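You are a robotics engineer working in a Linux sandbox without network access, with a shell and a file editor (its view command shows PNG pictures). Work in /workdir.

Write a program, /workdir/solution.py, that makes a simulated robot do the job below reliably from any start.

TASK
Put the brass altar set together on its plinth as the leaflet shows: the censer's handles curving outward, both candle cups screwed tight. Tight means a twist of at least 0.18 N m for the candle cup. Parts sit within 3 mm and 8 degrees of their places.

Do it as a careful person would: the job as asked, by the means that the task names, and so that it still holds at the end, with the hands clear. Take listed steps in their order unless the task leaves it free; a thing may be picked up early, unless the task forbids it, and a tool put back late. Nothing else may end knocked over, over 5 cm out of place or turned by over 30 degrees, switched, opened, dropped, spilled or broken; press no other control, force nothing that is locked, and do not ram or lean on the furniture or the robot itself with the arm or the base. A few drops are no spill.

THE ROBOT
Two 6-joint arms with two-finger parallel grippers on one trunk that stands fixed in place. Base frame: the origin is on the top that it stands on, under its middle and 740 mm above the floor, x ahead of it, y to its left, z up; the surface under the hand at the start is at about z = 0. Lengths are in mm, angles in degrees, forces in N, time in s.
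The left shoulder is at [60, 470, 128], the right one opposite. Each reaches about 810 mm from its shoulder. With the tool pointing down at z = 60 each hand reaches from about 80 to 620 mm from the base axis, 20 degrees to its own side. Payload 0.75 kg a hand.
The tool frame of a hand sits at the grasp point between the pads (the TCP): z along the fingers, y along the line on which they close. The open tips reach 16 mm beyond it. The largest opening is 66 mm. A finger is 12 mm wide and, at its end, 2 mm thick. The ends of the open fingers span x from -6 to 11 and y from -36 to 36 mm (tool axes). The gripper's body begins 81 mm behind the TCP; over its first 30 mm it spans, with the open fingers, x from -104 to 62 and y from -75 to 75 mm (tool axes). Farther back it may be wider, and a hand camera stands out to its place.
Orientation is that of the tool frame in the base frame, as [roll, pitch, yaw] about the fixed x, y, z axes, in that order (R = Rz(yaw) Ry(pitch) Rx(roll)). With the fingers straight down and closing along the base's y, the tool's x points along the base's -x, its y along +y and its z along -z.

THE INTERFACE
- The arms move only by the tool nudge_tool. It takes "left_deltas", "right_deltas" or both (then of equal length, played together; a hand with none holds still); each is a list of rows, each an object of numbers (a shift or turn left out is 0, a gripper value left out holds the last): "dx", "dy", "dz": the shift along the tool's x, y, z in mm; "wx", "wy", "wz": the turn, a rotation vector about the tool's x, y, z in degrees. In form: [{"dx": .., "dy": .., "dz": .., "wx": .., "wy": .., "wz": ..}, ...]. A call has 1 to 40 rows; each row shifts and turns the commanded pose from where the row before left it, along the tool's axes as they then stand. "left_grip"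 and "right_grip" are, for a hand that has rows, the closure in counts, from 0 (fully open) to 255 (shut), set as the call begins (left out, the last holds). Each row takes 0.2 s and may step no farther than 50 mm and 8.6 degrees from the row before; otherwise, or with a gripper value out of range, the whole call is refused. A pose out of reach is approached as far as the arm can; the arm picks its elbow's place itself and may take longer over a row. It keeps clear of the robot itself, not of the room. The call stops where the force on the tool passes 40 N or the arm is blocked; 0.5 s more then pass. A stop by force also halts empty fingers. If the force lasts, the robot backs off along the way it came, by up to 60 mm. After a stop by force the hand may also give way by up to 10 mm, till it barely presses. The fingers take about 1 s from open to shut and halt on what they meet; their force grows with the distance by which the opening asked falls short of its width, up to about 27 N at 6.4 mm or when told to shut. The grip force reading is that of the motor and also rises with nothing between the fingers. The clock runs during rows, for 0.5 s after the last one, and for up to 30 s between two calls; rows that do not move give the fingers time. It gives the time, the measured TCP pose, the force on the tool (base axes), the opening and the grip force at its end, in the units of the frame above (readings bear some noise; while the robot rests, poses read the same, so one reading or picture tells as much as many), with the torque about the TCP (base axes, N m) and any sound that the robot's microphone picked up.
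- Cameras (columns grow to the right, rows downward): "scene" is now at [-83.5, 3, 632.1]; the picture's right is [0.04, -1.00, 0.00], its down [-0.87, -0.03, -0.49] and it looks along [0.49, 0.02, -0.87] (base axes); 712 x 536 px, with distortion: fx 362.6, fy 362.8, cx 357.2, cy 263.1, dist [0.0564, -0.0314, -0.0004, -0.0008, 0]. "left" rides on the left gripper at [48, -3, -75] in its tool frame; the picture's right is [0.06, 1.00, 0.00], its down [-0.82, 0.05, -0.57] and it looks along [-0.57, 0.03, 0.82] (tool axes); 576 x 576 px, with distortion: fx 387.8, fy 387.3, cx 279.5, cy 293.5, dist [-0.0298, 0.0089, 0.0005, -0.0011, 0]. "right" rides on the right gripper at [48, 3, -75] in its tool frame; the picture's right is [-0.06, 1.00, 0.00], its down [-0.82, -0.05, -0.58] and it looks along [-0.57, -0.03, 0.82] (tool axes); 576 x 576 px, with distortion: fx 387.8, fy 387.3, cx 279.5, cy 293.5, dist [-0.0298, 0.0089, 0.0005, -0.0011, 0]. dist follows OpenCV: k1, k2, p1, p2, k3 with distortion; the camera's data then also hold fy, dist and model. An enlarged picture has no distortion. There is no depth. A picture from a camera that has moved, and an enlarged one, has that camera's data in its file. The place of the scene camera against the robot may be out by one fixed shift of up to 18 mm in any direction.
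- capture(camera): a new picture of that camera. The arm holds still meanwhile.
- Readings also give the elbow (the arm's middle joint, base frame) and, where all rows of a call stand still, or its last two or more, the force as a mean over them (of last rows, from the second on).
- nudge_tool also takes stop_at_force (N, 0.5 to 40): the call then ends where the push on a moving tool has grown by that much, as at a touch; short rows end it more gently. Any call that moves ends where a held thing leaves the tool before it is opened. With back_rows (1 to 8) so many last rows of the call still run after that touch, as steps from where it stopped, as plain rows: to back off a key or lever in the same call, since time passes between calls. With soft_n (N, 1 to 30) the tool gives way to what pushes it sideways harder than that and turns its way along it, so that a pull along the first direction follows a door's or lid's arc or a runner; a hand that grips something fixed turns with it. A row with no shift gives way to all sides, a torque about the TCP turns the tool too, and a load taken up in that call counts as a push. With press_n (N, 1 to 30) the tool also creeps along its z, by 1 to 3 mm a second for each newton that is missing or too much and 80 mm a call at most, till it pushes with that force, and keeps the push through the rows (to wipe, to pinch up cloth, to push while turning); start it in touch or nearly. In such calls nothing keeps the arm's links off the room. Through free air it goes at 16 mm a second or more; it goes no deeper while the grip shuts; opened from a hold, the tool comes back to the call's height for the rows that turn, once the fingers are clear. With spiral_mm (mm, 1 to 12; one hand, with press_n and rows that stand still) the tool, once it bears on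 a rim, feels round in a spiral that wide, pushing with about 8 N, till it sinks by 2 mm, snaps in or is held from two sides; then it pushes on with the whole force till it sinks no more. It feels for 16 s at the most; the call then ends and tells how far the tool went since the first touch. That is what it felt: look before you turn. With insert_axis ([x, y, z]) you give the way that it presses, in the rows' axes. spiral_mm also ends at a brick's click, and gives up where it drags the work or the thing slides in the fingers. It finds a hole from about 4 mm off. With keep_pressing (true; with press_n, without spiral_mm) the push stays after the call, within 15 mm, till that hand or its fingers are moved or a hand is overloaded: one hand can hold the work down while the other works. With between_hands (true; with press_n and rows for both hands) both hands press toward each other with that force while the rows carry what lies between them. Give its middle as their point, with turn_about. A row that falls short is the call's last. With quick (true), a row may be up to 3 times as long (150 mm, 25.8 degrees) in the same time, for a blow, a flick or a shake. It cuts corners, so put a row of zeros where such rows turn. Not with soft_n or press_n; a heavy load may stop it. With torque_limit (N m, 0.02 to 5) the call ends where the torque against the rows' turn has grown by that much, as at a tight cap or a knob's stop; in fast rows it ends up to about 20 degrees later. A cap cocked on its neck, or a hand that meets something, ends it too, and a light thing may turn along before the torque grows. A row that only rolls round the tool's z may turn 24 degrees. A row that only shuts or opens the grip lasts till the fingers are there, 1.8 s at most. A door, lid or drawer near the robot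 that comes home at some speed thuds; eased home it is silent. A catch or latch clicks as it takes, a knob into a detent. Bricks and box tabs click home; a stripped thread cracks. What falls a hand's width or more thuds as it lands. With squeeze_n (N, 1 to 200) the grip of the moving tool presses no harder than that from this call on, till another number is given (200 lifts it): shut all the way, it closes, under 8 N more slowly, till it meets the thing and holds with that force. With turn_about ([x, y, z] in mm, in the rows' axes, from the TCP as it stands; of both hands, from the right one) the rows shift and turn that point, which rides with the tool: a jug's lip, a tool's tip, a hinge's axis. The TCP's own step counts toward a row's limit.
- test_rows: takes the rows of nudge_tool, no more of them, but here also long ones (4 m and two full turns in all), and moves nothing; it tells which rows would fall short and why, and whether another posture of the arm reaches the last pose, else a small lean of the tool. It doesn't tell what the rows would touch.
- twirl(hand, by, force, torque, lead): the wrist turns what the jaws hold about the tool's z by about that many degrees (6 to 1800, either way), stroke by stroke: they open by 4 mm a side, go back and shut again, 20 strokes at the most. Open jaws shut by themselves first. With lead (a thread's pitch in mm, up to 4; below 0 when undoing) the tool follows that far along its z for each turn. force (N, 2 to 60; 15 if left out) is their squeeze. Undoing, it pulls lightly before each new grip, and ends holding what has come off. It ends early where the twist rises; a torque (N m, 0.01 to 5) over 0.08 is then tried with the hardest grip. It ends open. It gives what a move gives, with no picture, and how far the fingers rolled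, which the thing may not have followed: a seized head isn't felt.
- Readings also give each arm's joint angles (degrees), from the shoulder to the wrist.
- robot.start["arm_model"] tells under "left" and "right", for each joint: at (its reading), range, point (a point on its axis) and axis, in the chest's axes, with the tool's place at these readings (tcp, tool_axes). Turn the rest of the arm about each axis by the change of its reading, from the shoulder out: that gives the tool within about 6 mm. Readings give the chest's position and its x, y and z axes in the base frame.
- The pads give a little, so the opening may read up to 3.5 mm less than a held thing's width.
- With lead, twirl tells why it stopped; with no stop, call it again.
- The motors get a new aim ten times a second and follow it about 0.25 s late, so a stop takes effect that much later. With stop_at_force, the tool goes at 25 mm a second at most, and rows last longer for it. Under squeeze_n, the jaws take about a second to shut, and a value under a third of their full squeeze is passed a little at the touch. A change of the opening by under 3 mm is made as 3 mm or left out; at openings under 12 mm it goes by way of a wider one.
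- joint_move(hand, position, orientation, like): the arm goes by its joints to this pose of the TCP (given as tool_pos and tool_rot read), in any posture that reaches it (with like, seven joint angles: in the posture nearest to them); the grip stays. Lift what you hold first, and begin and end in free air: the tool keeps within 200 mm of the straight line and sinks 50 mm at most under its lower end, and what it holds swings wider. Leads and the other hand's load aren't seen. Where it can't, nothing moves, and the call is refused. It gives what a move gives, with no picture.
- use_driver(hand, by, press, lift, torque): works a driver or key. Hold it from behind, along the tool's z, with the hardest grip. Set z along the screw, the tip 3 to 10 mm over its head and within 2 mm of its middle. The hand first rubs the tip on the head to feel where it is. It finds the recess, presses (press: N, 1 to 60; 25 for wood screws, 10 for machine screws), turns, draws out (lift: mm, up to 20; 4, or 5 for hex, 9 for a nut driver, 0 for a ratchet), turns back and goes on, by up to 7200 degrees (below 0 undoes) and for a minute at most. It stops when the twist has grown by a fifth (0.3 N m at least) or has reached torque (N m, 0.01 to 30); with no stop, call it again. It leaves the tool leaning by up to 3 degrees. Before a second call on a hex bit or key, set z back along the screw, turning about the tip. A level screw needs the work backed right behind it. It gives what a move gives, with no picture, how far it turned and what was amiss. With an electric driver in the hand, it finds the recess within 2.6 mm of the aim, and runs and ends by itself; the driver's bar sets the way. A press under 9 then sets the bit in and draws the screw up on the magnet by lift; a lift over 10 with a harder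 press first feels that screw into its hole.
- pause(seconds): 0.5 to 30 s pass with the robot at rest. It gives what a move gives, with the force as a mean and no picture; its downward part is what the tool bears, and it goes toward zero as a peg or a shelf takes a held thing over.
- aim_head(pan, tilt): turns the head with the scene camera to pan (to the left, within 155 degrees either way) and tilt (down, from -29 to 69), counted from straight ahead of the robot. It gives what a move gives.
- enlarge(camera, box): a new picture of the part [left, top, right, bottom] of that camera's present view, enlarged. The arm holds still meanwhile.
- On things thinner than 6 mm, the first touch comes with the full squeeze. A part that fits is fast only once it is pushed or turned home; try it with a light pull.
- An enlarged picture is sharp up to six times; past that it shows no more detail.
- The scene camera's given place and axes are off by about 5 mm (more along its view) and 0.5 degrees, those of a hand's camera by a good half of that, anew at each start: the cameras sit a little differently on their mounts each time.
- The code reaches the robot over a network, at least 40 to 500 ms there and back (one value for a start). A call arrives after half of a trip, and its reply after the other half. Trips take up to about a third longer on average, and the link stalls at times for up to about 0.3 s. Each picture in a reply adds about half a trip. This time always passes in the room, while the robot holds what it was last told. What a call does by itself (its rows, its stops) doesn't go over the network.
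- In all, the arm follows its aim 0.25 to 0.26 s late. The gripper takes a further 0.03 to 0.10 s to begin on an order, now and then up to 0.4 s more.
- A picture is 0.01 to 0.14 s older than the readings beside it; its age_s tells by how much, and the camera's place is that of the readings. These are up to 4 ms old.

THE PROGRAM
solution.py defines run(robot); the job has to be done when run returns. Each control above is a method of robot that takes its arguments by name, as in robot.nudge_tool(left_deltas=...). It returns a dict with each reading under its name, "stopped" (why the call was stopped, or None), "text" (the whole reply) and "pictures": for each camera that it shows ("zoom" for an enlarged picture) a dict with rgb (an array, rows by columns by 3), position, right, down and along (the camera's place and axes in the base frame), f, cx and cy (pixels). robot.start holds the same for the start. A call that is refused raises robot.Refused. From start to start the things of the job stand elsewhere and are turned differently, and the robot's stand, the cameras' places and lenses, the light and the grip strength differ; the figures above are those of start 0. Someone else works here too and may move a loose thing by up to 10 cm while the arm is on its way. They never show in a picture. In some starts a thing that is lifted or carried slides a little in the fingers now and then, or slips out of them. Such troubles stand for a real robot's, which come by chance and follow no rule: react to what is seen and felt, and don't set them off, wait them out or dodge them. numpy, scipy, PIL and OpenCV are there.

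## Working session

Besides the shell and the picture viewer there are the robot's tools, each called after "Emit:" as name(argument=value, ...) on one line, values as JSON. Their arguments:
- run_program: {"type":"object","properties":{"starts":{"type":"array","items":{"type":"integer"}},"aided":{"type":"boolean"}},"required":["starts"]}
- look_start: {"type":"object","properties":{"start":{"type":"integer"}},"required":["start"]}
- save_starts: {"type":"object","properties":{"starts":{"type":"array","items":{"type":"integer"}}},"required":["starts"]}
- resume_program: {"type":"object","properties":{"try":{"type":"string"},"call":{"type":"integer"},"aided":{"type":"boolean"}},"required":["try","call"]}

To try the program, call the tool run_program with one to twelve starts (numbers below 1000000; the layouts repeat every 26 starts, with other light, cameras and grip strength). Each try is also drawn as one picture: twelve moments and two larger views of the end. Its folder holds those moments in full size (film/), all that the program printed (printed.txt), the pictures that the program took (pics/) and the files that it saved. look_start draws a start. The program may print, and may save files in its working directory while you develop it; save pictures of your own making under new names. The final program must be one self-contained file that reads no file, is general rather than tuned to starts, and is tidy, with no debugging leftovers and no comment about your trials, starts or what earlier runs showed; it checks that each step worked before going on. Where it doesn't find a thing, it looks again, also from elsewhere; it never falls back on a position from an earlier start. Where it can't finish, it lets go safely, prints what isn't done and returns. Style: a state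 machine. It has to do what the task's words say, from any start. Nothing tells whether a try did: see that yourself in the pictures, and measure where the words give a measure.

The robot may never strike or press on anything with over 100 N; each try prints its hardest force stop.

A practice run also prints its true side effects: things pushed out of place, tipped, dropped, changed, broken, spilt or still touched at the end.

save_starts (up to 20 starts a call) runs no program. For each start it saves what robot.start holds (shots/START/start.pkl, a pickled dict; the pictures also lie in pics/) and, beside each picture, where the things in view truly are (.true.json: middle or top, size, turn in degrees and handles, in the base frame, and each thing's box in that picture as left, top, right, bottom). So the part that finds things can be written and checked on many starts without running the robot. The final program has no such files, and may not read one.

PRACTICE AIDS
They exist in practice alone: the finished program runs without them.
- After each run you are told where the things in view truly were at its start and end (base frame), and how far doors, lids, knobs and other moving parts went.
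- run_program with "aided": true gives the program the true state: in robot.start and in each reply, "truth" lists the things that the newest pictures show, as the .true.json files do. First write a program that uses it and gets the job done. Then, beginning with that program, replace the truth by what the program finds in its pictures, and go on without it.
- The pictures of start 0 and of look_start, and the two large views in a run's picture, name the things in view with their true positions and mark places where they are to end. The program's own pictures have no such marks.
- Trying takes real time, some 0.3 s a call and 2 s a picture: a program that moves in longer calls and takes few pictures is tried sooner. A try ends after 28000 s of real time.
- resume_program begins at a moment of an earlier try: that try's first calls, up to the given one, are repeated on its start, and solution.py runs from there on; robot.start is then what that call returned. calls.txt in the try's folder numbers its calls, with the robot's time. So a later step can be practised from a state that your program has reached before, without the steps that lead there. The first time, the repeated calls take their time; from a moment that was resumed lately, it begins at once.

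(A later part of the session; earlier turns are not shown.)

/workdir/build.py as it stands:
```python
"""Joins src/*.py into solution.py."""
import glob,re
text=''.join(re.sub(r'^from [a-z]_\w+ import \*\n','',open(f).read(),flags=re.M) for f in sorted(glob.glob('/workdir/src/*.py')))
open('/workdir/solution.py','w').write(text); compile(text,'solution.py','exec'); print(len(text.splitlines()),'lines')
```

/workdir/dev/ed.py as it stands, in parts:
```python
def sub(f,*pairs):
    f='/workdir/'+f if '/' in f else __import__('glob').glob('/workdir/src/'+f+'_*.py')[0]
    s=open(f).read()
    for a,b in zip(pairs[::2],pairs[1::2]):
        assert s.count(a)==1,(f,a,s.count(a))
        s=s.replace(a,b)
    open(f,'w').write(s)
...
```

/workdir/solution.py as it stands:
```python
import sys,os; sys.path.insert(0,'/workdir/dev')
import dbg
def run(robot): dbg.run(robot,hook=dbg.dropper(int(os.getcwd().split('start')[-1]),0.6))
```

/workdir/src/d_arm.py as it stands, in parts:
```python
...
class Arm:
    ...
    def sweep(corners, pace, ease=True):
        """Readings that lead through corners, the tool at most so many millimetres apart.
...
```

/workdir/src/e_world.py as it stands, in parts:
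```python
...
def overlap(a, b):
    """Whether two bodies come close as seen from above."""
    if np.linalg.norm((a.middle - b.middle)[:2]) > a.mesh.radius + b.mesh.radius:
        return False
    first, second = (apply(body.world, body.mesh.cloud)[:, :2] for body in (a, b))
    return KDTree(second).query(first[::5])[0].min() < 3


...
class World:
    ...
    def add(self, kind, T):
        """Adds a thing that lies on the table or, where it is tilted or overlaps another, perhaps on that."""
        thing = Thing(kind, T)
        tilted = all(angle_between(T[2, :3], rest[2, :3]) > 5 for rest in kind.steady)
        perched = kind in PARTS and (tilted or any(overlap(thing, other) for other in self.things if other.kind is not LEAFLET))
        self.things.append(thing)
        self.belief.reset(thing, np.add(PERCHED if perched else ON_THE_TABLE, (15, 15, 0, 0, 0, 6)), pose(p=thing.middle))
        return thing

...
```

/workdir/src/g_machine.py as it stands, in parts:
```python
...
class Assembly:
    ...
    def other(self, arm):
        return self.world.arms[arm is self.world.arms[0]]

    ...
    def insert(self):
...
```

```bash
cd /workdir && cat src/g_machine.py
```

```text
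from f_planner import *


# ---------------------------------------------------------------- the job

# The pads square a part up, but it can slide and swing between them.
HELD_SIGMA = np.array([2.5, 0.3, 2.5, 0.4, 4.0, 1.0])
SLIDES = np.array([1, 0, 1, 0, 1, 0])
UNWATCHED_SIGMA = (2.0, 2.0, 0.0, 0.0, 0.0, 3.0)
# The twist, in N m, by which a tight cup resists more than one that still runs on its thread.
TIGHT = 0.185
PATIENCE = 30
HEAD_AHEAD = (8, 58)
HEAD_TURNS = [(45, 58), (-40, 58), (0, 69), (0, 42)]
TABLE_PATCHES = [(430, 200), (430, -120), (200, 180), (200, -150), (520, 20), (380, 430), (380, -400)]


class Assembly:
    """The state machine: each state is a method that returns the next one."""

    def __init__(self, robot):
        self.robot, self.world = robot, World(robot)
        self.arm = self.part = self.place = self.stroke = None
        self.moves, self.shunned, self.twists, self.tight = [], [], [], set()
        self.stops = [(arm, *stop) for arm in self.world.arms for stop in ((430, 5, 0), (370, 10, 50), (330, 0, -50))]
        self.progress = self.tries = self.searches = self.attempts = self.hard_strokes = 0
        self.just_surveyed = False

    def run(self):
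        state = self.begin
        while state:
            state = self.step(state)

    def step(self, state):
        """Runs a state; whatever goes wrong in it leads to recovery, while patience lasts."""
        try:
            return state()
        except Exception as trouble:
            print(f"Trouble in '{state.__name__}': {trouble}")
            self.tries += 1
            return self.recover if self.tries < PATIENCE + 12 else self.report

    # ------------------------------------------------------------ moving

    def other(self, arm):
        return self.world.arms[arm is self.world.arms[0]]

    def travel(self, arm, goal):
        """Takes the hand to a pose, straight or by way of its home, with a wide berth if there is one."""
        room = Room(self.world, arm)
        for margin, stops in itertools.product((22, 7), ([arm.pose, goal], [arm.pose, home_of(arm), goal])):
            ways = [room.way(start, end, margin) for start, end in zip(stops, stops[1:])]
            if None not in ways:
                legs = [arm.sweep(leg, 30 if self.tries < 5 else 15) for corners in ways for leg in zip(corners, corners[1:])]
                arm.follow(np.vstack(legs), still=2)
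                return arm.anchor()
        raise Trouble(f"no clear way for the {arm.side} arm")

    def park(self, *arms):
        for arm in sorted(arms, key=lambda arm: arm.load is not None):
            if gap(arm.pose, home_of(arm))[0] > 60:
                self.travel(arm, home_of(arm))

    def point_camera(self, arm, target, distance, lean=0, roll=0):
        """Takes the hand to where its camera sees a point a little above the fingers."""
        goals = []
        for more in (0, 10, 20, 35):
            T = spin("z", heading(target - arm.shoulder[:3, 3])) @ spin("y", 180 - lean - more) @ spin("z", roll)
            goals.append(pose(p=target - apply(T @ arm.camera.T, distance * unit((0, -0.15, 1)))) @ T)
        self.park(self.other(arm))
        self.travel(arm, min(goals, key=lambda T: strain(arm.solve(T))))

    def lower(self, tool_at, depth):
        """Lowers the held part until it sticks or is pushed aside; tool_at gives the tool's pose for its height."""
        arm, stalls = self.arm, 0
        height = (arm.pose - tool_at(0))[2, 3]
        while stalls < 2 and height > 0.8:
            step = 10 if 12 < height < depth - 8 and not stalls else 4
            arm.glide(tool_at(max(height - step, -0.5 - stalls)), 2.5, free=False)
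            last, height = height, (arm.pose - tool_at(0))[2, 3]
            aside = np.hypot(*((arm.pose - tool_at(height)) @ arm.load.T)[:2, 3])
            stalls = stalls + 1 if last - height < 0.5 or aside > 2.2 else 0

    # ------------------------------------------------------------ holding

    def shut_on(self, arm, width):
        arm.grip(0)
        if not (arm.pinching and -4.5 < arm.opening - width < 2):
            raise Trouble(f"the fingers have not closed on the {self.part.kind.name}")

    def hold(self, arm, part_pose, tool_pose):
        """From now on the part moves with the hand, which was to take it at the given tool pose."""
        self.arm, arm.load = arm, self.part
        pinch, planned = arm.pose @ pose(p=PINCH), tool_pose @ pose(p=PINCH)
        miss = from_twist(to_twist(inverse(pinch) @ planned) * SLIDES)
        self.world.attach(self.part, arm.tool, pinch @ miss @ inverse(planned) @ part_pose, HELD_SIGMA, pinch)

    def allow_slide(self, scale):
        self.world.belief.loosen(self.part, HELD_SIGMA * np.maximum(SLIDES, 0.5) * scale, self.arm.pose @ pose(p=PINCH))

    def find_in_hand(self):
        """Finds the held part in the hand's picture, also where it has slid or swung between the pads."""
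        part, held, view = self.part, self.part.T, self.arm.camera.view()
        for scale, angle in [(1, 0)] + [(2.5, angle) for angle in (0, 20, -20, 45, -45, 70, -70)] * self.arm.pinching:
            part.T = pose(p=PINCH) @ spin("y", angle) @ pose(p=-PINCH) @ held
            self.world.belief.reset(part, HELD_SIGMA * scale, self.arm.pose @ pose(p=PINCH))
            if part in self.world.look([view], [part]):
                return
        part.T = held
        raise Trouble(f"the {part.kind.name} is not seen in the hand")

    def tool_for(self, wanted):
        """The tool pose that gives the held part a pose."""
        return nearest_copy(self.part.kind, wanted, self.part.world) @ inverse(self.part.T)

    def tool_over(self, height):
        """The tool pose that holds the part at a height over its seat, a little aside if the middle keeps failing."""
        aside = 0.55 * np.sqrt(max(self.attempts - 1, 0)) * np.exp(2.4j * self.attempts)
        return self.tool_for(self.world.seat(self.place) @ shift(aside.real, aside.imag, height))

    def tool_on_cup(self, turn, press=0.0):
        return pose(p=apply(self.part.world, CUP.pinches[0].point) - UP * press) @ spin("z", turn) @ self.stroke.grasp

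    def swing_round(self, start, end):
        """Turns the open hand about the cup."""
        turns = np.linspace(start, end, 2 + int(abs(end - start) / 7))
        self.arm.follow(self.arm.solve(np.array([self.tool_on_cup(turn) for turn in turns])))

    def turn_cup(self):
        """Turns the gripped cup step by step while feeling the twist: how far it got, and whether the cup resisted.

        The hand leans lightly on the cup, which keeps the foot in its frame. The stroke also ends where the twist
        is very high or has been high for long, before the pads can slide off."""
        arm, stroke = self.arm, self.stroke
        turn, gripped, felt = stroke.first, arm.opening, []
        press = (self.tool_on_cup(turn) - arm.pose)[2, 3] + 2
        while turn > stroke.last and arm.opening > gripped - 1:
            turn -= 3 if len(felt) < 3 or np.mean(felt[-3:]) > TIGHT / 4 else 9
            arm.follow(arm.solve(self.tool_on_cup(turn, press)[None]))
            self.twists.append(arm.twist)
            felt.append(arm.twist - np.clip(np.median(self.twists), 0.03, 0.09))
            means = np.convolve([0, 0] + felt, np.ones(3) / 3)[2:-2]
            if felt[-1] > 1.4 * TIGHT or means[-1] >= TIGHT or len(felt) > 8 and means[-8:].min() > 0.6 * TIGHT:
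                return turn, True
        return turn, False

    def look_at_seat(self, with_bearer=False):
        """Looks from three sides at the part near its place, and tells how far it is from its seat."""
        world, part = self.world, self.part
        point = part.world[:3, 3] + UP * min(part.mesh.middle[2], 20) / 2
        radius = max(part.mesh.radius + 15, 60)
        cameras = (world.eye, self.other(self.arm).camera)
        seen = world.look_at_set([self.arm.camera.view()] + [camera.closeup(point, radius) for camera in cameras], [part])
        if part not in seen:
            raise Trouble(f"the {part.kind.name} is not where it should be")
        if with_bearer and not any(world.bearer(self.place) in thing.chain() for thing in seen):
            raise Trouble(f"the seat of the {self.place} is not where it should be")
        return world.offset(self.place, part)

    def undone(self):
        """The places that are empty, and those whose cups are not tight."""
        seated = self.world.seated
        return [name for name, place in PLACES.items()
                if name not in seated or place.kind is CUP and seated[name] not in self.tight]

    # ------------------------------------------------------------ states: getting to know the table

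    def begin(self):
        for arm in self.world.arms:
            arm.follow(arm.sweep([arm.joints, *arm.line(arm.pose, home_of(arm), 100)], 30), still=2)
            self.world.locate_camera(arm)
        return self.survey

    def survey(self):
        """Brings what is known of the table up to date, with both arms out of the way."""
        world = self.world
        self.park(*world.arms)
        self.robot.aim_head(pan=HEAD_AHEAD[0], tilt=HEAD_AHEAD[1])
        view = world.overview()
        if world.plinth:
            world.follow_plinth(view)
        world.drop_vanished(view)
        world.survey(view)
        self.just_surveyed = True
        return self.calibrate if self.stops and world.plinth else self.choose

    def calibrate(self):
        """Looks at the table from several postures, which shows the errors of the arms and the cameras."""
        world = self.world
        arm, *stop = self.stops.pop(0)
        self.point_camera(arm, world.plinth.middle + (0, np.sign(arm.shoulder[1, 3]) * 60, 0), *stop)
        world.look([arm.camera.view()], [world.plinth] + world.all_of(BLOCK) + world.loose())
        if self.stops:
            return self.calibrate
        for leaflet in world.all_of(LEAFLET):
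            world.forget(leaflet)
        return self.survey

    def search(self):
        """Looks for what is missing from one more place: first with the head, then with the hands."""
        world = self.world
        for part in [part for part in world.loose() if part.quality < 0.8 and not self.searches]:
            world.forget(part)
        turn = self.searches % (len(HEAD_TURNS) + len(TABLE_PATCHES))
        self.searches += 1
        if turn < len(HEAD_TURNS):
            self.park(*world.arms)
            self.robot.aim_head(pan=HEAD_TURNS[turn][0], tilt=HEAD_TURNS[turn][1])
            world.survey(world.overview())
        else:
            x, y = TABLE_PATCHES[turn - len(HEAD_TURNS)]
            arm = world.arms[y < 0]
            self.point_camera(arm, np.array([x, y, 0]), 400)
            world.survey(arm.camera.view())
            world.survey(world.overview())
        return self.survey

    def choose(self):
        """Plans the next step of the leaflet."""
        world, undone = self.world, self.undone()
        if len(PLACES) - len(undone) > self.progress:
            self.progress, self.tries, self.searches, self.shunned = len(PLACES) - len(undone), 0, 0, []
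        self.tries += 1
        if any(arm.load for arm in world.arms):
            return self.decide
        if not undone:
            return self.inspect
        if self.tries > PATIENCE:
            return self.finish
        kind = PLACES[undone[0]].kind
        self.place = next((name for name in undone if name in world.seated), None)
        if self.place and kind is CUP:
            return self.reach_for_cup
        if not world.plinth or not world.loose(kind):
            return self.search
        self.moves = rescue(world) if not self.progress and self.tries < PATIENCE / 2 else []
        if self.moves:
            return self.reach
        in_the_way = [part for part in world.loose(kind) if overlap(part, world.plinth)]
        for parts in filter(None, (in_the_way, world.loose(kind))):
            self.moves = Route(world, parts, world.open_places(kind), self.shunned).moves
            if self.moves:
                return self.reach
        for part in world.loose(kind):
            world.forget(part)
        return self.search

    # ------------------------------------------------------------ states: taking a part

    def reach(self):
        """Brings the open hand before the part, and makes sure that all is still as planned."""
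        world, move = self.world, self.moves[0]
        self.arm, self.part = arm, part = move.arm, move.subject
        to_part, doubt = inverse(part.world), world.belief.doubt(part, arm.camera)
        self.park(self.other(arm))
        self.travel(arm, arm.backed(move.tool_pose, standoff(part.mesh, to_part @ move.tool_pose) + 40 * (doubt > 4)))
        arm.grip(opening_for(move.width))
        just_surveyed, self.just_surveyed = self.just_surveyed, False
        if not just_surveyed and world.drop_vanished(world.overview()):
            return self.survey
        world.belief.loosen(part, UNWATCHED_SIGMA, pose(p=part.middle))
        if part not in world.look([arm.camera.view(), world.eye.closeup(part.middle, part.mesh.radius + 30)], [part]):
            world.forget(part)
            return self.survey
        correction = part.world @ to_part
        self.moves[0] = move._replace(part_pose=correction @ move.part_pose, tool_pose=correction @ move.tool_pose)
        distance, angle = gap(self.moves[0].tool_pose, move.tool_pose)
        return self.grasp if distance < 4 and angle < 6 and doubt <= 4 or self.tries > PATIENCE / 2 else self.choose

    def grasp(self):
        arm, part, move = self.arm, self.part, self.moves[0]
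        arm.glide(arm.backed(move.tool_pose, standoff(part.mesh, inverse(part.world) @ move.tool_pose) - FINGERTIP), 6)
        if arm.creep(move.tool_pose):
            arm.settle(move.tool_pose, tolerance=0.8, tries=3)
        if gap(arm.pose, move.tool_pose)[0] > 8:
            raise Trouble(f"the hand does not get to the {part.kind.name}")
        self.shut_on(arm, move.width)
        self.hold(arm, move.part_pose, move.tool_pose)
        arm.glide(shift(z=max(25, self.world.engaged(part) + 8)) @ arm.pose, 6)
        self.find_in_hand()
        return self.decide

    def decide(self):
        """Plans on from the way in which the part is really held."""
        world, part = self.world, self.part
        due = self.tries < PATIENCE and part.kind is PLACES[self.undone()[0]].kind
        places = world.open_places(part.kind) if due else []
        self.moves = Route(world, [part], places, self.shunned).moves or [way_to_let_go(world, self.arm)]
        if self.moves[0] is None:
            self.moves = []
            raise Trouble(f"there is no way to go on with the {part.kind.name}")
        return {SEAT: self.carry, SET_DOWN: self.set_down, OFFER: self.hand_over}[self.moves[0].action]

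    def set_down(self):
        world, arm, part, move = self.world, self.arm, self.part, self.moves[0]
        self.park(self.other(arm))
        self.travel(arm, shift(z=25) @ move.tool_pose)
        with suppress(Trouble):
            self.find_in_hand()
        rest = nearest_copy(part.kind, move.part_pose, part.world)
        goal = self.tool_for(rest)
        fingers, hand = height_of_hand(goal, opening_for(move.width))
        self.lower(lambda height: shift(z=height + max(0, 1 - fingers, 6 - hand)) @ goal, 8)
        arm.grip(opening_for(move.width))
        arm.load = None
        world.attach(part, None, rest, np.add(ON_THE_TABLE, UNWATCHED_SIGMA), pose(p=part.middle))
        arm.glide(arm.backed(arm.pose, standoff(part.mesh, inverse(rest) @ arm.pose)), 6)
        if part in world.look([arm.camera.view()], [part]):
            return self.choose
        world.forget(part)
        return self.survey

    def hand_over(self):
        world, part, (offer, receive) = self.world, self.part, self.moves[:2]
        giver, taker = offer.arm, receive.arm
        grasp = inverse(offer.tool_pose @ part.T) @ receive.tool_pose
        self.park(taker)
        self.travel(giver, offer.tool_pose)
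        self.find_in_hand()
        taker.grip(opening_for(receive.width))
        self.travel(taker, taker.backed(part.world @ grasp, 50))
        self.allow_slide(0.2)
        if part not in world.look([taker.camera.view(), giver.camera.view()], [part]):
            raise Trouble(f"the {part.kind.name} is not where it is offered")
        taker.glide(part.world @ grasp, 5)
        taker.settle(part.world @ grasp, tolerance=0.7, tries=4)
        self.shut_on(taker, receive.width)
        giver.load = None
        self.hold(taker, part.world, part.world @ grasp)
        giver.grip(opening_for(offer.width))
        giver.glide(giver.backed(giver.pose, 50), 6)
        self.park(giver)
        self.find_in_hand()
        return self.decide

    # ------------------------------------------------------------ states: seating a part

    def carry(self):
        move = self.moves[0]
        self.place, self.attempts = move.subject, 0
        self.park(self.other(self.arm))
        self.travel(self.arm, shift(z=PLACES[self.place].depth + HOVER) @ move.tool_pose)
        self.allow_slide(1)
        return self.align

    def align(self):
        """Brings the part just over its seat, until one more look no longer changes what is known."""
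        depth = PLACES[self.place].depth
        for _ in range(5):
            self.allow_slide(0.2)
            before = self.world.offset(self.place, self.part)
            after = self.look_at_seat(with_bearer=True)
            distance, angle = gap(self.tool_over(0), self.moves[0].tool_pose)
            if distance > 12 or angle > 12:
                return self.choose
            near = after[2] < depth + 9 and np.abs(after - before).max() < 1.5
            self.arm.settle(self.tool_over(depth + (3.5 if near else 6)), self.part.T[:3, 3], 0.4 if near else 1.0)
            if near:
                return self.insert
        raise Trouble(f"the {self.part.kind.name} does not keep still")

    def insert(self):
        depth = PLACES[self.place].depth
        self.lower(self.tool_over, depth)
        self.allow_slide(0.4)
        height = self.look_at_seat()[2]
        self.attempts += 1
        if height < min(depth - 3.5, 2.5) or height < depth - 4 and self.attempts > 2:
            return self.release
        if self.attempts > 12:
            raise Trouble(f"the {self.part.kind.name} does not go in")
        if height < depth - 4:
            self.arm.glide(self.tool_over(height + 1.5), free=False)
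            return self.insert
        self.arm.glide(shift(z=max(depth + 5 - height, 3)) @ self.arm.pose, free=False)
        return self.align

    def release(self):
        """Lets go, draws back and checks that the part has stayed in its seat."""
        world, arm, part, name = self.world, self.arm, self.part, self.place
        arm.grip(opening_for(self.moves[0].width))
        arm.load, self.moves = None, []
        world.take_in(name, part)
        arm.glide(arm.backed(arm.pose, standoff(part.mesh, inverse(part.world) @ arm.pose)), 6)
        with suppress(Trouble):
            self.look_at_seat()
            if world.sits(name, part):
                return self.choose
        world.forget(part)
        return self.survey

    # ------------------------------------------------------------ states: screwing a cup tight

    def reach_for_cup(self):
        self.part, self.moves, self.twists = self.world.seated[self.place], [], []
        self.attempts = self.hard_strokes = 0
        self.stroke = best_stroke(self.world, self.part)
        if self.stroke is None:
            raise Trouble("neither hand can turn the cup")
        self.arm = arm = self.stroke.arm
        self.park(self.other(arm))
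        self.travel(arm, arm.backed(self.tool_on_cup(self.stroke.middle), 45))
        arm.grip(opening_for(CUP.pinches[0].width))
        self.look_at_seat()
        arm.glide(self.tool_on_cup(self.stroke.middle), 5)
        self.swing_round(self.stroke.middle, self.stroke.first)
        return self.screw

    def screw(self):
        """One stroke. The cup has to resist twice running, each time in a fresh grip."""
        arm, stroke, width = self.arm, self.stroke, CUP.pinches[0].width
        arm.anchor()
        self.world.belief.loosen(self.part, RELEASED_SIGMA * 0.3)
        self.look_at_seat()
        arm.settle(self.tool_on_cup(stroke.first), tolerance=0.7, tries=3)
        self.shut_on(arm, width)
        turn, resisted = self.turn_cup()
        arm.grip(opening_for(width))
        self.hard_strokes = self.hard_strokes + 1 if resisted else self.hard_strokes * (stroke.first - turn < 25)
        self.attempts += 1
        done = self.hard_strokes == 2
        self.swing_round(turn, stroke.middle if done else stroke.first)
        if not done and (len(self.twists) > 600 or self.attempts > 70):
            raise Trouble("the cup does not get tight")
        return self.leave_cup if done else self.screw

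    def leave_cup(self):
        """A cup that resists and has sunk by the length of its thread is tight."""
        self.arm.glide(self.arm.backed(self.arm.pose, 45), 6)
        self.world.belief.loosen(self.part, RELEASED_SIGMA * 0.5)
        if self.look_at_seat()[2] > -THREAD * 0.65:
            raise Trouble("the cup resists before it is down")
        self.tight.add(self.part)
        return self.choose

    # ------------------------------------------------------------ states: trouble and the end

    def recover(self):
        """Frees the hands from whatever they were at, and finds out what they still hold."""
        world = self.world
        self.shunned += self.moves[:1]
        self.moves = []
        for arm in world.arms:
            if arm.load and not arm.pinching:
                world.forget(arm.load)
                arm.load = None
            if arm.pinching and not arm.load:
                arm.grip(opening_for(arm.opening))
            if not arm.load and Room(world, arm).in_transit(arm.pose) < 15:
                with suppress(Trouble):
                    arm.glide(arm.backed(arm.pose, 50), 6)
        if self.arm and self.arm.load:
            with suppress(Trouble):
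                self.arm.glide(shift(z=world.engaged(self.part) + 12) @ self.arm.pose, free=False)
                self.find_in_hand()
        elif self.part in world.loose():
            world.forget(self.part)
        return self.survey

    def inspect(self):
        """Checks the whole set once more with the hands clear of it; what has left its seat is done again."""
        world = self.world
        self.park(*world.arms)
        cameras = (world.eye, *(arm.camera for arm in world.arms))
        views = [camera.closeup(world.plinth.middle + UP * 70, 200) for camera in cameras]
        topmost = {name: part for name, part in world.seated.items() if part.kind in (LID, HANDLE, CUP)}
        seen = world.look_at_set(views, topmost.values())
        for part in [part for name, part in topmost.items() if part in seen and not world.sits(name, part)]:
            world.forget(part)
        world.drop_vanished(views[0])
        return self.survey if self.undone() and self.tries < PATIENCE else self.report

    def finish(self):
        self.park(*self.world.arms)
        return self.report

    def report(self):
        print("Not done: " + ", ".join(self.undone()) if self.undone() else "The altar set is together.")
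        return None


def run(robot):
    Assembly(robot).run()
```

```bash
cd /workdir && cat dev/ed.py dev/dbg.py dev/rp.py dev/tr.sh dev/stub.py; python dev/lint.py x
```

```text
def sub(f,*pairs):
    f='/workdir/'+f if '/' in f else __import__('glob').glob('/workdir/src/'+f+'_*.py')[0]
    s=open(f).read()
    for a,b in zip(pairs[::2],pairs[1::2]):
        assert s.count(a)==1,(f,a,s.count(a))
        s=s.replace(a,b)
    open(f,'w').write(s)
def between(f,a,b,new):
    f='/workdir/'+f if '/' in f else __import__('glob').glob('/workdir/src/'+f+'_*.py')[0]
    s=open(f).read(); assert s.count(a)==1,(a,s.count(a)); i=s.index(a); j=s.index(b,i) if b else len(s)
    open(f,'w').write(s[:i]+new+s[j:])
"""Runs the machine with a record of each look (overlay pictures in dbg/), snapshots and resumption."""
from u import *
import os,traceback,glob
import g_machine as G
from g_machine import *
from log import Recorder
def short(k): return k.name.split()[-1]
KINDS=PARTS+[PLINTH,BLOCK,LEAFLET]
SHARED={**{'k'+k.name:k for k in KINDS},**{'m'+k.name:k.mesh for k in KINDS},'hand':HAND,'base':ARM_BASE,'up':UPPER_LINK,'fore':FORE_LINK,'pole':CAMERA_POLE,'polem':CAMERA_POLE.mesh,
  **{'f%d'%i:m for i,m in enumerate(FINGER_ENDS+FINGER_ROOTS)}}
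IDS={id(v):k for k,v in SHARED.items()}
class P(pickle.Pickler):
    def persistent_id(s,o):
        if isinstance(o,Recorder): return 'robot'
        if isinstance(o,(Fit,View)) or type(o).__name__ in('function','method'): return 'none'
        if isinstance(o,np.ndarray) and o.ndim==3 and o.shape[0]>400 and o.dtype==np.uint8: return 'img%d,%d'%o.shape[:2]
        return IDS.get(id(o))
class U(pickle.Unpickler):
    robot=None
    def persistent_load(s,k):
        if k.startswith('img'): return np.zeros(tuple(map(int,k[3:].split(',')))+(3,),np.uint8)
        return s.robot if k=='robot' else None if k=='none' else SHARED[k]
def load(path,robot=None):
    u=U(open(path,'rb')); u.robot=robot; A,state=u.load()
    for o,k in((A,'step'),(A,'carry'),(A,'hand_over'),(A.world,'look')): vars(o).pop(k,None)
    return A,state
def name(b): return short(b.kind) if hasattr(b,'kind') else 'finger'
def mkview(frame,png,focal,centre):
    v=View.__new__(View); v.rgb=cv2.imdecode(np.frombuffer(png,np.uint8),1).astype(np.float32); v.focal,v.centre,v.frame,v.camera=focal,centre,frame,frame; v.size=np.array(v.rgb.shape[1::-1]); return v
def prior(run,n=None):
    f=run if n is None else sorted(glob.glob(f'/workdir/runs/{run}*'))[0]+'/see/%03d.prior'%n
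    w,views,watched,a=U(open(f,'rb')).load(); vars(w).pop('look',None)
    return w,[mkview(*v) for v in views],watched,a
def f1(v): return '['+' '.join('%.1f'%x for x in np.ravel(v))+']'
FIT=[None]; _fit=Fit.__init__
def fit_logged(s,*a,**k): FIT[0]=s; _fit(s,*a,**k)
Fit.__init__=fit_logged
_ident=World.identify
def ident_logged(s,view,blob,kinds):
    t=_ident(s,view,blob,kinds)
    print('   found',f"{short(t.kind)} q{t.quality:.2f} {f1(t.middle)} tilt {angle_between(t.world[:3,2],UP):.0f}" if t else f'nothing at {f1(view.on_level(blob.mean(0),20))} n{len(blob)}'); return t
World.identify=ident_logged
_forget=World.forget
def forget_logged(s,t): print('   forget',short(t.kind),f1(t.middle)); _forget(s,t)
World.forget=forget_logged
_shut=Assembly.shut_on
def shut_logged(s,arm,width):
    try: _shut(s,arm,width)
    finally: print('      shut',arm.opening,'of',width,'force',arm.reply[arm.side+'_grasp_force'])
Assembly.shut_on=shut_logged
_seat=Assembly.look_at_seat
def seat_logged(s,*a,**k):
    o=_seat(s,*a,**k); print('      offset',f1(o)); return o
Assembly.look_at_seat=seat_logged
_glide=Arm.glide
def glide_logged(s,goal,pace=4.,free=True,**k):
    a=s.pose; _glide(s,goal,pace,free,**k); p=s.load.T[:3,3] if s.load else PINCH
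    if not free: print('      push',f1(apply(goal,p)-apply(a,p)),'miss',f1(apply(s.pose,p)-apply(goal,p)),'F',f1(s.reply[s.side+'_force']))
Arm.glide=glide_logged
def instrument(robot,limit=None,snap=None):
    for d in('dbg','snap','see'): os.makedirs(d,exist_ok=True)
    robot=Recorder(robot); base=0; state=None
    if snap:
        A,state=load(snap,robot); base=int(os.path.basename(snap)[:4])
    else: A=Assembly(robot)
    w=A.world; count=[0]; t0=time.time(); look=w.look
    def logged(views,watched,*a,**k):
        watched=list(watched); count[0]+=1
        P(open(f'see/{count[0]:03d}.prior','wb')).dump((w,[(v.frame,cv2.imencode('.png',v.rgb.clip(0,255).round().astype(np.uint8))[1].tobytes(),v.focal,v.centre) for v in views],watched,a))
        t=time.time(); ok=look(views,watched,*a,**k); f=FIT[0]
        txt=' '.join(f"{name(b)}:"+'/'.join('%d'%(100*f.agreement(b,v)[0]) if f.agreement(b,v)[1] else '-' for v in views) for b in ok)
        bad=[name(b) for b in watched if b not in ok and any(v.shows(b) for v in views)]
        print(f"   look {count[0]} s{f.surprise if f else 0:.1f} {txt}",('NOT '+' '.join(bad)) if bad else '')
        for i,v in enumerate(views):
            cv2.imwrite(f'dbg/{count[0]:03d}_{i}.jpg',draw(v,w.bodies,[b for b in watched if v.shows(b)])[...,::-1],[1,93])
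        pickle.dump([[(IDS[id(b.mesh)],inverse(v.frame.world)@b.world,b in ok) for b in w.bodies] for v in views],open(f'see/{count[0]:03d}.post','wb'))
        return ok
    w.look=logged
    seq=A.seq=[]
    def step(fn):
        t=fn.__name__; extra=''
        if t in('reach','carry','set_down','hand_over') and A.moves:
            extra=' '.join(f"{m.action[:4]}:{m.arm.side[0]}{angle_between(m.tool_pose[:3,2],-UP):.0f}" for m in A.moves)+' '+str(A.moves[-1].subject)
        n=base+len(robot.log)
        print(f"[{n} {robot.clock:.0f}s {time.time()-t0:.0f}r] {t} {extra}",flush=True)
        P(open(f'snap/{n:04d}_{t}.pkl','wb')).dump((A,t))
        for e in robot.log[:-3]: e[2].pop('pictures',None)
        if limit and t=='choose' and len(w.seated)>=limit: raise SystemExit
        k=len(A.twists)
        def guarded():
            try: return fn()
            except Trouble as e: seq.append(f'{n}:{e}' if 'DROP' in str(e) else f'!{n}:{t}:{str(e)[:70]}'); raise
            except Exception as e: traceback.print_exc(file=sys.stdout,limit=-4); seq.append(f'!!{n}:{t}:{e!r}'[:100]); raise
        guarded.__name__=t
        nxt=Assembly.step(A,guarded)
        if t=='screw': print('      twist',' '.join('%d'%round(100*x) for x in A.twists[k:]))
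        if t=='reach_for_cup' and A.stroke: print('      stroke',A.stroke.arm.side,'lean %.0f'%angle_between(A.stroke.grasp[:3,2],-UP),A.stroke.first,A.stroke.last)
        if t in('search','set_down') or t=='reach' and nxt==A.survey or t=='insert' and A.attempts in(3,6,9): seq.append(f'{n}:{t}')
        if t=='screw' and A.hard_strokes: seq.append('tw'+'/'.join('%d'%round(100*x) for x in A.twists[max(k,len(A.twists)-4):]))
        return nxt
    A.step=step
    return A,robot,state
def run(robot,limit=None,snap=None,hook=None,quiet=1):
    out=sys.stdout; sys.stdout=open('trace.txt','w')
    A,robot,state=instrument(robot,limit,glob.glob('/workdir/runs/'+snap)[0] if snap else None)
    try:
        if hook: state=hook(A) or state
        state=getattr(A,state or 'begin')
        while state: state=A.step(state)
    except SystemExit: pass
    except Exception: traceback.print_exc(file=sys.stdout,limit=-4)
    pickle.dump([(n,k,{x:y for x,y in r.items() if x!='pictures'}) for n,k,r in robot.log],open('log.pkl','wb'))
    sys.stdout.close(); sys.stdout=out
    print('; '.join(A.seq)[:1100])
    for l in open('trace.txt').readlines()[-quiet:]: print(l.rstrip()[:160])
def dropper(seed,share=1.0,kinds=None,most=70):
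    """Practice only: lets parts fall on their way, tilted at random, once each."""
    rng=np.random.default_rng(seed); left={short(k):k.count for k in PARTS if not kinds or short(k) in kinds}
    def hook(A):
        for st in('carry','hand_over'):
            def state(orig=getattr(A,st)):
                arm,k=A.arm,short(A.part.kind)
                if left.get(k,0)>0:
                    left[k]-=1
                    if rng.random()<share:
                        A.park(A.other(arm)); room=Room(A.world,arm)
                        for _ in range(60):
                            T=blend(arm.pose,A.moves[0].tool_pose,rng.uniform(0,.7)); T[2,3]=rng.uniform(90,170)
                            a=rng.uniform(0,6.3); T[:3,:3]=rot(np.array([np.cos(a),np.sin(a),0])*rng.uniform(0,most))@T[:3,:3]
                            if strain(arm.solve(T))<3 and room.in_transit(T)>22: break
                        else: return orig()
                        A.travel(arm,T); arm.grip(66); arm.follow([arm.joints]*3); arm.grip(0); raise Trouble('DROP '+k)
                return orig()
            state.__name__=st; setattr(A,st,state)
    return hook
"""Replays one state of a run offline from its snapshot, with the recorded replies: rp.py RUN snapname"""
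from dbg import *
class Replay:
    Refused=KeyboardInterrupt
    def __init__(s,run,n):
        s.log=pickle.load(open(run+'/log.pkl','rb')); base=int(sorted(os.listdir(run+'/snap'))[0][:4]); s.i=n-base
        fs=sorted(glob.glob(run+'/pics/*.png'),key=lambda f:int(os.path.basename(f).split('_')[0])); idx=[i for i,e in enumerate(s.log) if e[0] in('capture','enlarge')]
        s.files=dict(zip(idx,fs[-len(idx):]))
    def __getattr__(s,name):
        def g(**k):
            while s.log[s.i][0]!=name:
                if name not in('enlarge',) and s.log[s.i][0]=='enlarge': s.i+=1
                elif name=='enlarge': s.i-=1; print('  (no such enlargement)')
                else: raise SystemExit(f'{name} vs {s.log[s.i][0]}')
            r=dict(s.log[s.i][2])
            if s.i in s.files:
                f=s.files[s.i]; p=json.load(open(f[:-3]+'json')); p['rgb']=cv2.imread(f)[...,::-1]; r['pictures']={f.split('_')[-1][:-4]:p}
            s.i+=1; return r
        return g
def replay(run,snap):
    run=sorted(glob.glob('/workdir/runs/'+run+'*'))[0]; f=sorted(glob.glob(run+'/snap/'+snap+'*'))[0]
    return load(f,Replay(run,int(os.path.basename(f)[:4])))
if __name__=='__main__':
    ims=[]; _r=World.refine
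    def refine(s,view,g):
        o=_r(s,view,g); print('      guess',short(g.kind),'%.2f -> %.2f'%(g.score,o.score),f1(apply(o.pose,o.kind.mesh.middle)),'tilt %.0f'%angle_between(o.pose[:3,2],UP))
        b=Body(o.kind.mesh,o.pose); ims.append(draw(view,s.bodies+[b],[b])); return o
    World.refine=refine
    for snap in sys.argv[2:]:
        A,state=replay(sys.argv[1],snap); print(snap,state); print(getattr(A,state)())
    if ims: sheet(ims[:12],'/tmp/x.png',4,400,.8)
#!/bin/bash
# tr.sh RUN from to [lines]
awk -v a=$2 -v b=$3 '/^\[/{n=substr($1,2)+0} n>=a&&n<=b' /workdir/runs/$1*/trace.txt | grep -v "push\|\] choose\|\] survey\|\] decide\|look.*plinth" | cut -c1-${5:-130} | head -${4:-40}
import sys; sys.path.insert(0,'/workdir/dev')
import dbg
def run(robot): dbg.run(robot)
undefined set()
no attr set()
unused [] []
long ['        perched = kind in PARTS and (til', '                legs = [arm.sweep(leg, 3']
```

```bash
cd /workdir && cat > /tmp/e.py <<'EOF'
import sys; sys.path.insert(0,'/workdir/dev')
from ed import *
sub('e','''        perched = kind in PARTS and (tilted or any(overlap(thing, other) for other in self.things if other.kind is not LEAFLET))
''','''        below = [other for other in self.things if other.kind is not LEAFLET and overlap(thing, other)]
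        perched = kind in PARTS and (tilted or below)
''')
sub('g','''                legs = [arm.sweep(leg, 30 if self.tries < 5 else 15) for corners in ways for leg in zip(corners, corners[1:])]
''','''                pace = 30 if self.tries < 5 else 15
                legs = [arm.sweep(leg, pace) for corners in ways for leg in zip(corners, corners[1:])]
''')
EOF
python /tmp/e.py; python dev/lint.py x; python build.py; cp -r src old/src_024
```

```text
undefined set()
no attr set()
unused [] []
long []
2261 lines
```

Emit:
run_program(starts=[22,23])

```text
start 22: the program ran to its end; ended at 1757 s after 1237 calls; force stops 0; side effects: none; picture: runs/024_start22/film.png
truly, at the start (base frame, mm): altar plinth middle [404.0, 135.0, 15.0], turned -93.0 degrees; censer stand middle [68.0, 286.0, 19.0], turned -17.0 degrees; censer bowl middle [240.0, -58.0, 36.0], turned -29.0 degrees; censer lid middle [432.0, 463.0, 31.0], turned 115.0 degrees; censer handle middle [236.0, -184.0, 6.0], turned 39.0 degrees; candlestick foot middle [296.0, 270.0, 55.0], turned 96.0 degrees; candlestick stem middle [463.0, 362.0, 28.0], turned -81.0 degrees; drip dish middle [210.0, 354.0, 8.0], turned 119.0 degrees; censer handle middle [512.0, -101.0, 6.0], turned -12.0 degrees; candlestick foot middle [450.0, -303.0, 55.0], turned 11.0 degrees; candlestick stem middle [191.0, -306.0, 28.0], turned -66.0 degrees; drip dish middle [266.0, 90.0, 8.0], turned -134.0 degrees; candle cup middle [383.0, 362.0, 13.0], turned -32.0 degrees; candle cup middle [334.0, -166.0, 13.0], turned -21.0 degrees; handle block middle [465.0, -180.0, 12.0], turned -90.0 degrees; altar set leaflet middle [666.0, 128.0, 133.0], turned -88.0 degrees
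truly, at the end (base frame, mm): altar plinth middle [404.0, 135.0, 15.0], turned -93.0 degrees; censer stand middle [404.0, 135.0, 43.0], turned 87.0 degrees; censer bowl middle [403.0, 136.0, 86.0], turned -93.0 degrees; censer lid middle [402.0, 136.0, 146.0], turned 87.0 degrees; censer handle middle [407.0, 206.0, 122.0], turned 87.0 degrees; candlestick foot middle [411.0, 269.0, 79.0], turned 86.0 degrees; candlestick stem middle [411.0, 269.0, 86.0], turned 153.0 degrees; drip dish middle [397.0, 0.0, 122.0], turned -169.0 degrees; censer handle middle [400.0, 65.0, 122.0], turned -93.0 degrees; candlestick foot middle [397.0, 0.0, 79.0], turned -4.0 degrees; candlestick stem middle [397.0, 0.0, 86.0], turned 47.0 degrees; drip dish middle [411.0, 269.0, 122.0], turned -108.0 degrees; candle cup middle [411.0, 269.0, 140.0], turned 175.0 degrees; candle cup middle [397.0, 0.0, 140.0], turned 177.0 degrees; handle block middle [465.0, -180.0, 12.0], turned -90.0 degrees
The altar set is together.

start 23: the program ran to its end; ended at 2170 s after 1251 calls; force stops 0; side effects: none; picture: runs/024_start23/film.png
truly, at the start (base frame, mm): altar plinth middle [399.0, 158.0, 15.0], turned -96.0 degrees; censer stand middle [298.0, 500.0, 19.0], turned 5.0 degrees; censer bowl middle [228.0, 82.0, 36.0], turned 167.0 degrees; censer lid middle [562.0, 447.0, 31.0], turned -109.0 degrees; censer handle middle [231.0, -252.0, 6.0], turned 68.0 degrees; candlestick foot middle [204.0, 208.0, 55.0], turned 74.0 degrees; candlestick stem middle [340.0, 413.0, 28.0], turned -11.0 degrees; drip dish middle [197.0, 478.0, 8.0], turned -166.0 degrees; censer handle middle [519.0, -134.0, 6.0], turned -9.0 degrees; candlestick foot middle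 [410.0, -285.0, 55.0], turned 88.0 degrees; candlestick stem middle [310.0, -121.0, 28.0], turned 144.0 degrees; drip dish middle [198.0, -111.0, 8.0], turned -132.0 degrees; candle cup middle [260.0, 312.0, 13.0], turned -60.0 degrees; candle cup middle [340.0, -228.0, 13.0], turned 19.0 degrees; handle block middle [415.0, -130.0, 12.0], turned -90.0 degrees; altar set leaflet middle [596.0, 136.0, 133.0], turned -91.0 degrees
truly, at the end (base frame, mm): altar plinth middle [399.0, 157.0, 15.0], turned -96.0 degrees; censer stand middle [399.0, 158.0, 43.0], turned 84.0 degrees; censer bowl middle [399.0, 158.0, 86.0], turned 85.0 degrees; censer lid middle [399.0, 158.0, 146.0], turned -96.0 degrees; censer handle middle [392.0, 88.0, 122.0], turned -95.0 degrees; candlestick foot middle [413.0, 292.0, 79.0], turned -7.0 degrees; candlestick stem middle [413.0, 291.0, 86.0], turned -150.0 degrees; drip dish middle [412.0, 291.0, 122.0], turned 54.0 degrees; censer handle middle [406.0, 228.0, 122.0], turned 85.0 degrees; candlestick foot middle [385.0, 23.0, 79.0], turned -97.0 degrees; candlestick stem middle [385.0, 23.0, 86.0], turned -106.0 degrees; drip dish middle [385.0, 23.0, 122.0], turned -142.0 degrees; candle cup middle [413.0, 292.0, 140.0], turned 56.0 degrees; candle cup middle [385.0, 23.0, 140.0], turned -180.0 degrees; handle block middle [415.0, -130.0, 12.0], turned -90.0 degrees
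The altar set is together.
```

```bash
cd /workdir && ls runs | tail -8 && dev/tr.sh 023*15 0 2000 400 | grep -n "DROP\|dish" | head -40
```

```text
021_start65
022_start65
023_start15
023_start17
023_start19
023_start21
024_start22
024_start23
10:   found dish q0.94 [176.5 -153.6 8.1] tilt 0
14:   found dish q0.95 [416.3 367.0 8.0] tilt 0
59:Trouble in 'carry': DROP stand
90:Trouble in 'carry': DROP bowl
113:Trouble in 'carry': DROP lid
145:Trouble in 'carry': DROP handle
257:Trouble in 'carry': DROP stem
302:[885 1923s 1627r] reach take:l0 seat:l0 second dish
303:   look 124 s1.4 dish:78/93 
306:   look 125 s1.4 dish:64 
307:[902 1954s 1645r] carry seat:l4 second dish
308:Trouble in 'carry': DROP dish
310:   forget dish [407.0 357.0 147.1]
311:   found dish q0.89 [365.2 441.2 3.8] tilt 0
312:[912 1975s 1660r] reach take:r10 seat:r10 first dish
313:   look 127 s5.5 dish:58/100 
316:   look 128 s1.2 dish:75 
317:[926 2000s 1673r] carry seat:r7 first dish
325:   forget dish [365.1 441.3 3.8]
327:   found dish q0.88 [364.8 441.2 4.2] tilt 0
328:[961 2060s 1740r] reach take:l0 seat:l0 second dish
329:   look 134 s3.4 dish:69/94 
332:   look 135 s2.3 dish:73 
333:[976 2088s 1755r] carry seat:l6 second dish
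341:   forget dish [386.0 254.6 108.6]
359:   found dish q0.70 [386.2 253.8 107.8] tilt 4
360:[1039 2198s 1859r] reach take:l4 seat:l0 second dish
361:   look 145 s5.3 dish:71/72 
364:   look 146 s2.5 dish:75 
365:[1055 2230s 1878r] carry seat:l1 second dish
373:   forget dish [385.5 255.6 108.6]
```

View /workdir/runs/024_start22/film.png

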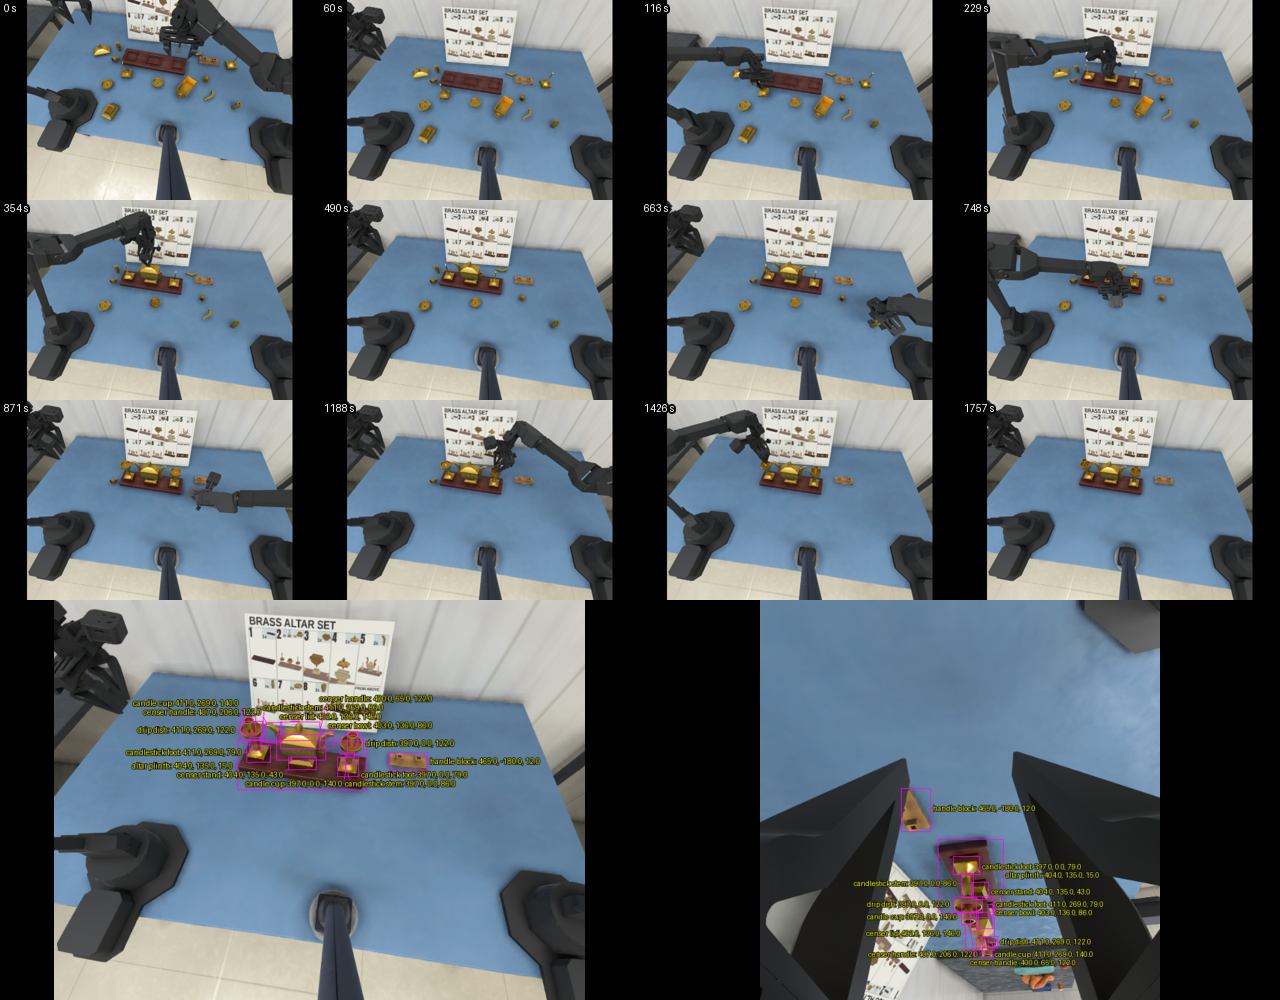

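```bash
cd /workdir/dev && ls ../runs/023_start15/snap | sed -n '/^09[0-6]/p' | tr '\n' ' '; python rp.py 023*15 09$(ls ../runs/023_start15/snap | grep '^09[01].*survey' | head -1 | cut -c3-) 2>&1 | tail -12; cat zl.py
```

```text
0902_carry.pkl 0902_decide.pkl 0907_recover.pkl 0907_survey.pkl 0912_choose.pkl 0912_reach.pkl 0917_grasp.pkl 0926_carry.pkl 0926_decide.pkl 0928_align.pkl 0939_insert.pkl 0949_release.pkl 0954_choose.pkl 0954_search.pkl 0959_survey.pkl 0961_choose.pkl 0961_reach.pkl 0966_grasp.pkl 0907_survey.pkl survey
      guess dish 1.63 -> 0.89 [365.2 441.2 3.8] tilt 0
   found dish q0.89 [365.2 441.2 3.8] tilt 0
<bound method Assembly.choose of <g_machine.Assembly object at 0x7f7895b79550>>
"""Zoomed crops round the held part's origin, plain and with the posterior overlay: zl.py RUN n_view ..."""
from dbg import *
ims=[]
for a in sys.argv[2:]:
    n,i=map(int,a.split('_')); w,views,watched,args=prior(sys.argv[1],n); w.look(views,watched,*args); v=views[i]; v.frame=v.camera
    part=watched[0]; c=v.project(apply(part.world,(0,0,10))); r=int(v.scale(part.world[:3,3])*32); x,y=c.astype(int); S=4
    full=[cv2.resize(v.rgb.clip(0,255).astype(np.uint8),None,fx=S,fy=S,interpolation=cv2.INTER_CUBIC),draw(v,w.bodies,[b for b in watched if v.shows(b)],S)]
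    ims+=[f[max(0,y-r)*S:(y+r)*S,max(0,x-r)*S:(x+r)*S] for f in full]
sheet(ims,'/tmp/x.png',4,450,1)
```

```bash
cd /workdir/dev && python sh.py 023*15 124_0 124_1 134_0 134_1 135_0 127_0 127_1 128_0 2>&1 | tail -3; cat sh.py
```

```text
from u import *
import glob
run=sorted(glob.glob('/workdir/runs/'+sys.argv[1]+'*'))[0]; ims=[]
for a in sys.argv[2:]:
    f=run+'/dbg/%03d_%s.jpg'%(int(a.split('_')[0]),a.split('_')[1] if '_' in a else '0'); ims.append(cv2.imread(f)[...,::-1])
sheet(ims,'/tmp/x.png',min(3,len(ims)),640 if len(ims)>2 else 800,.9)
```

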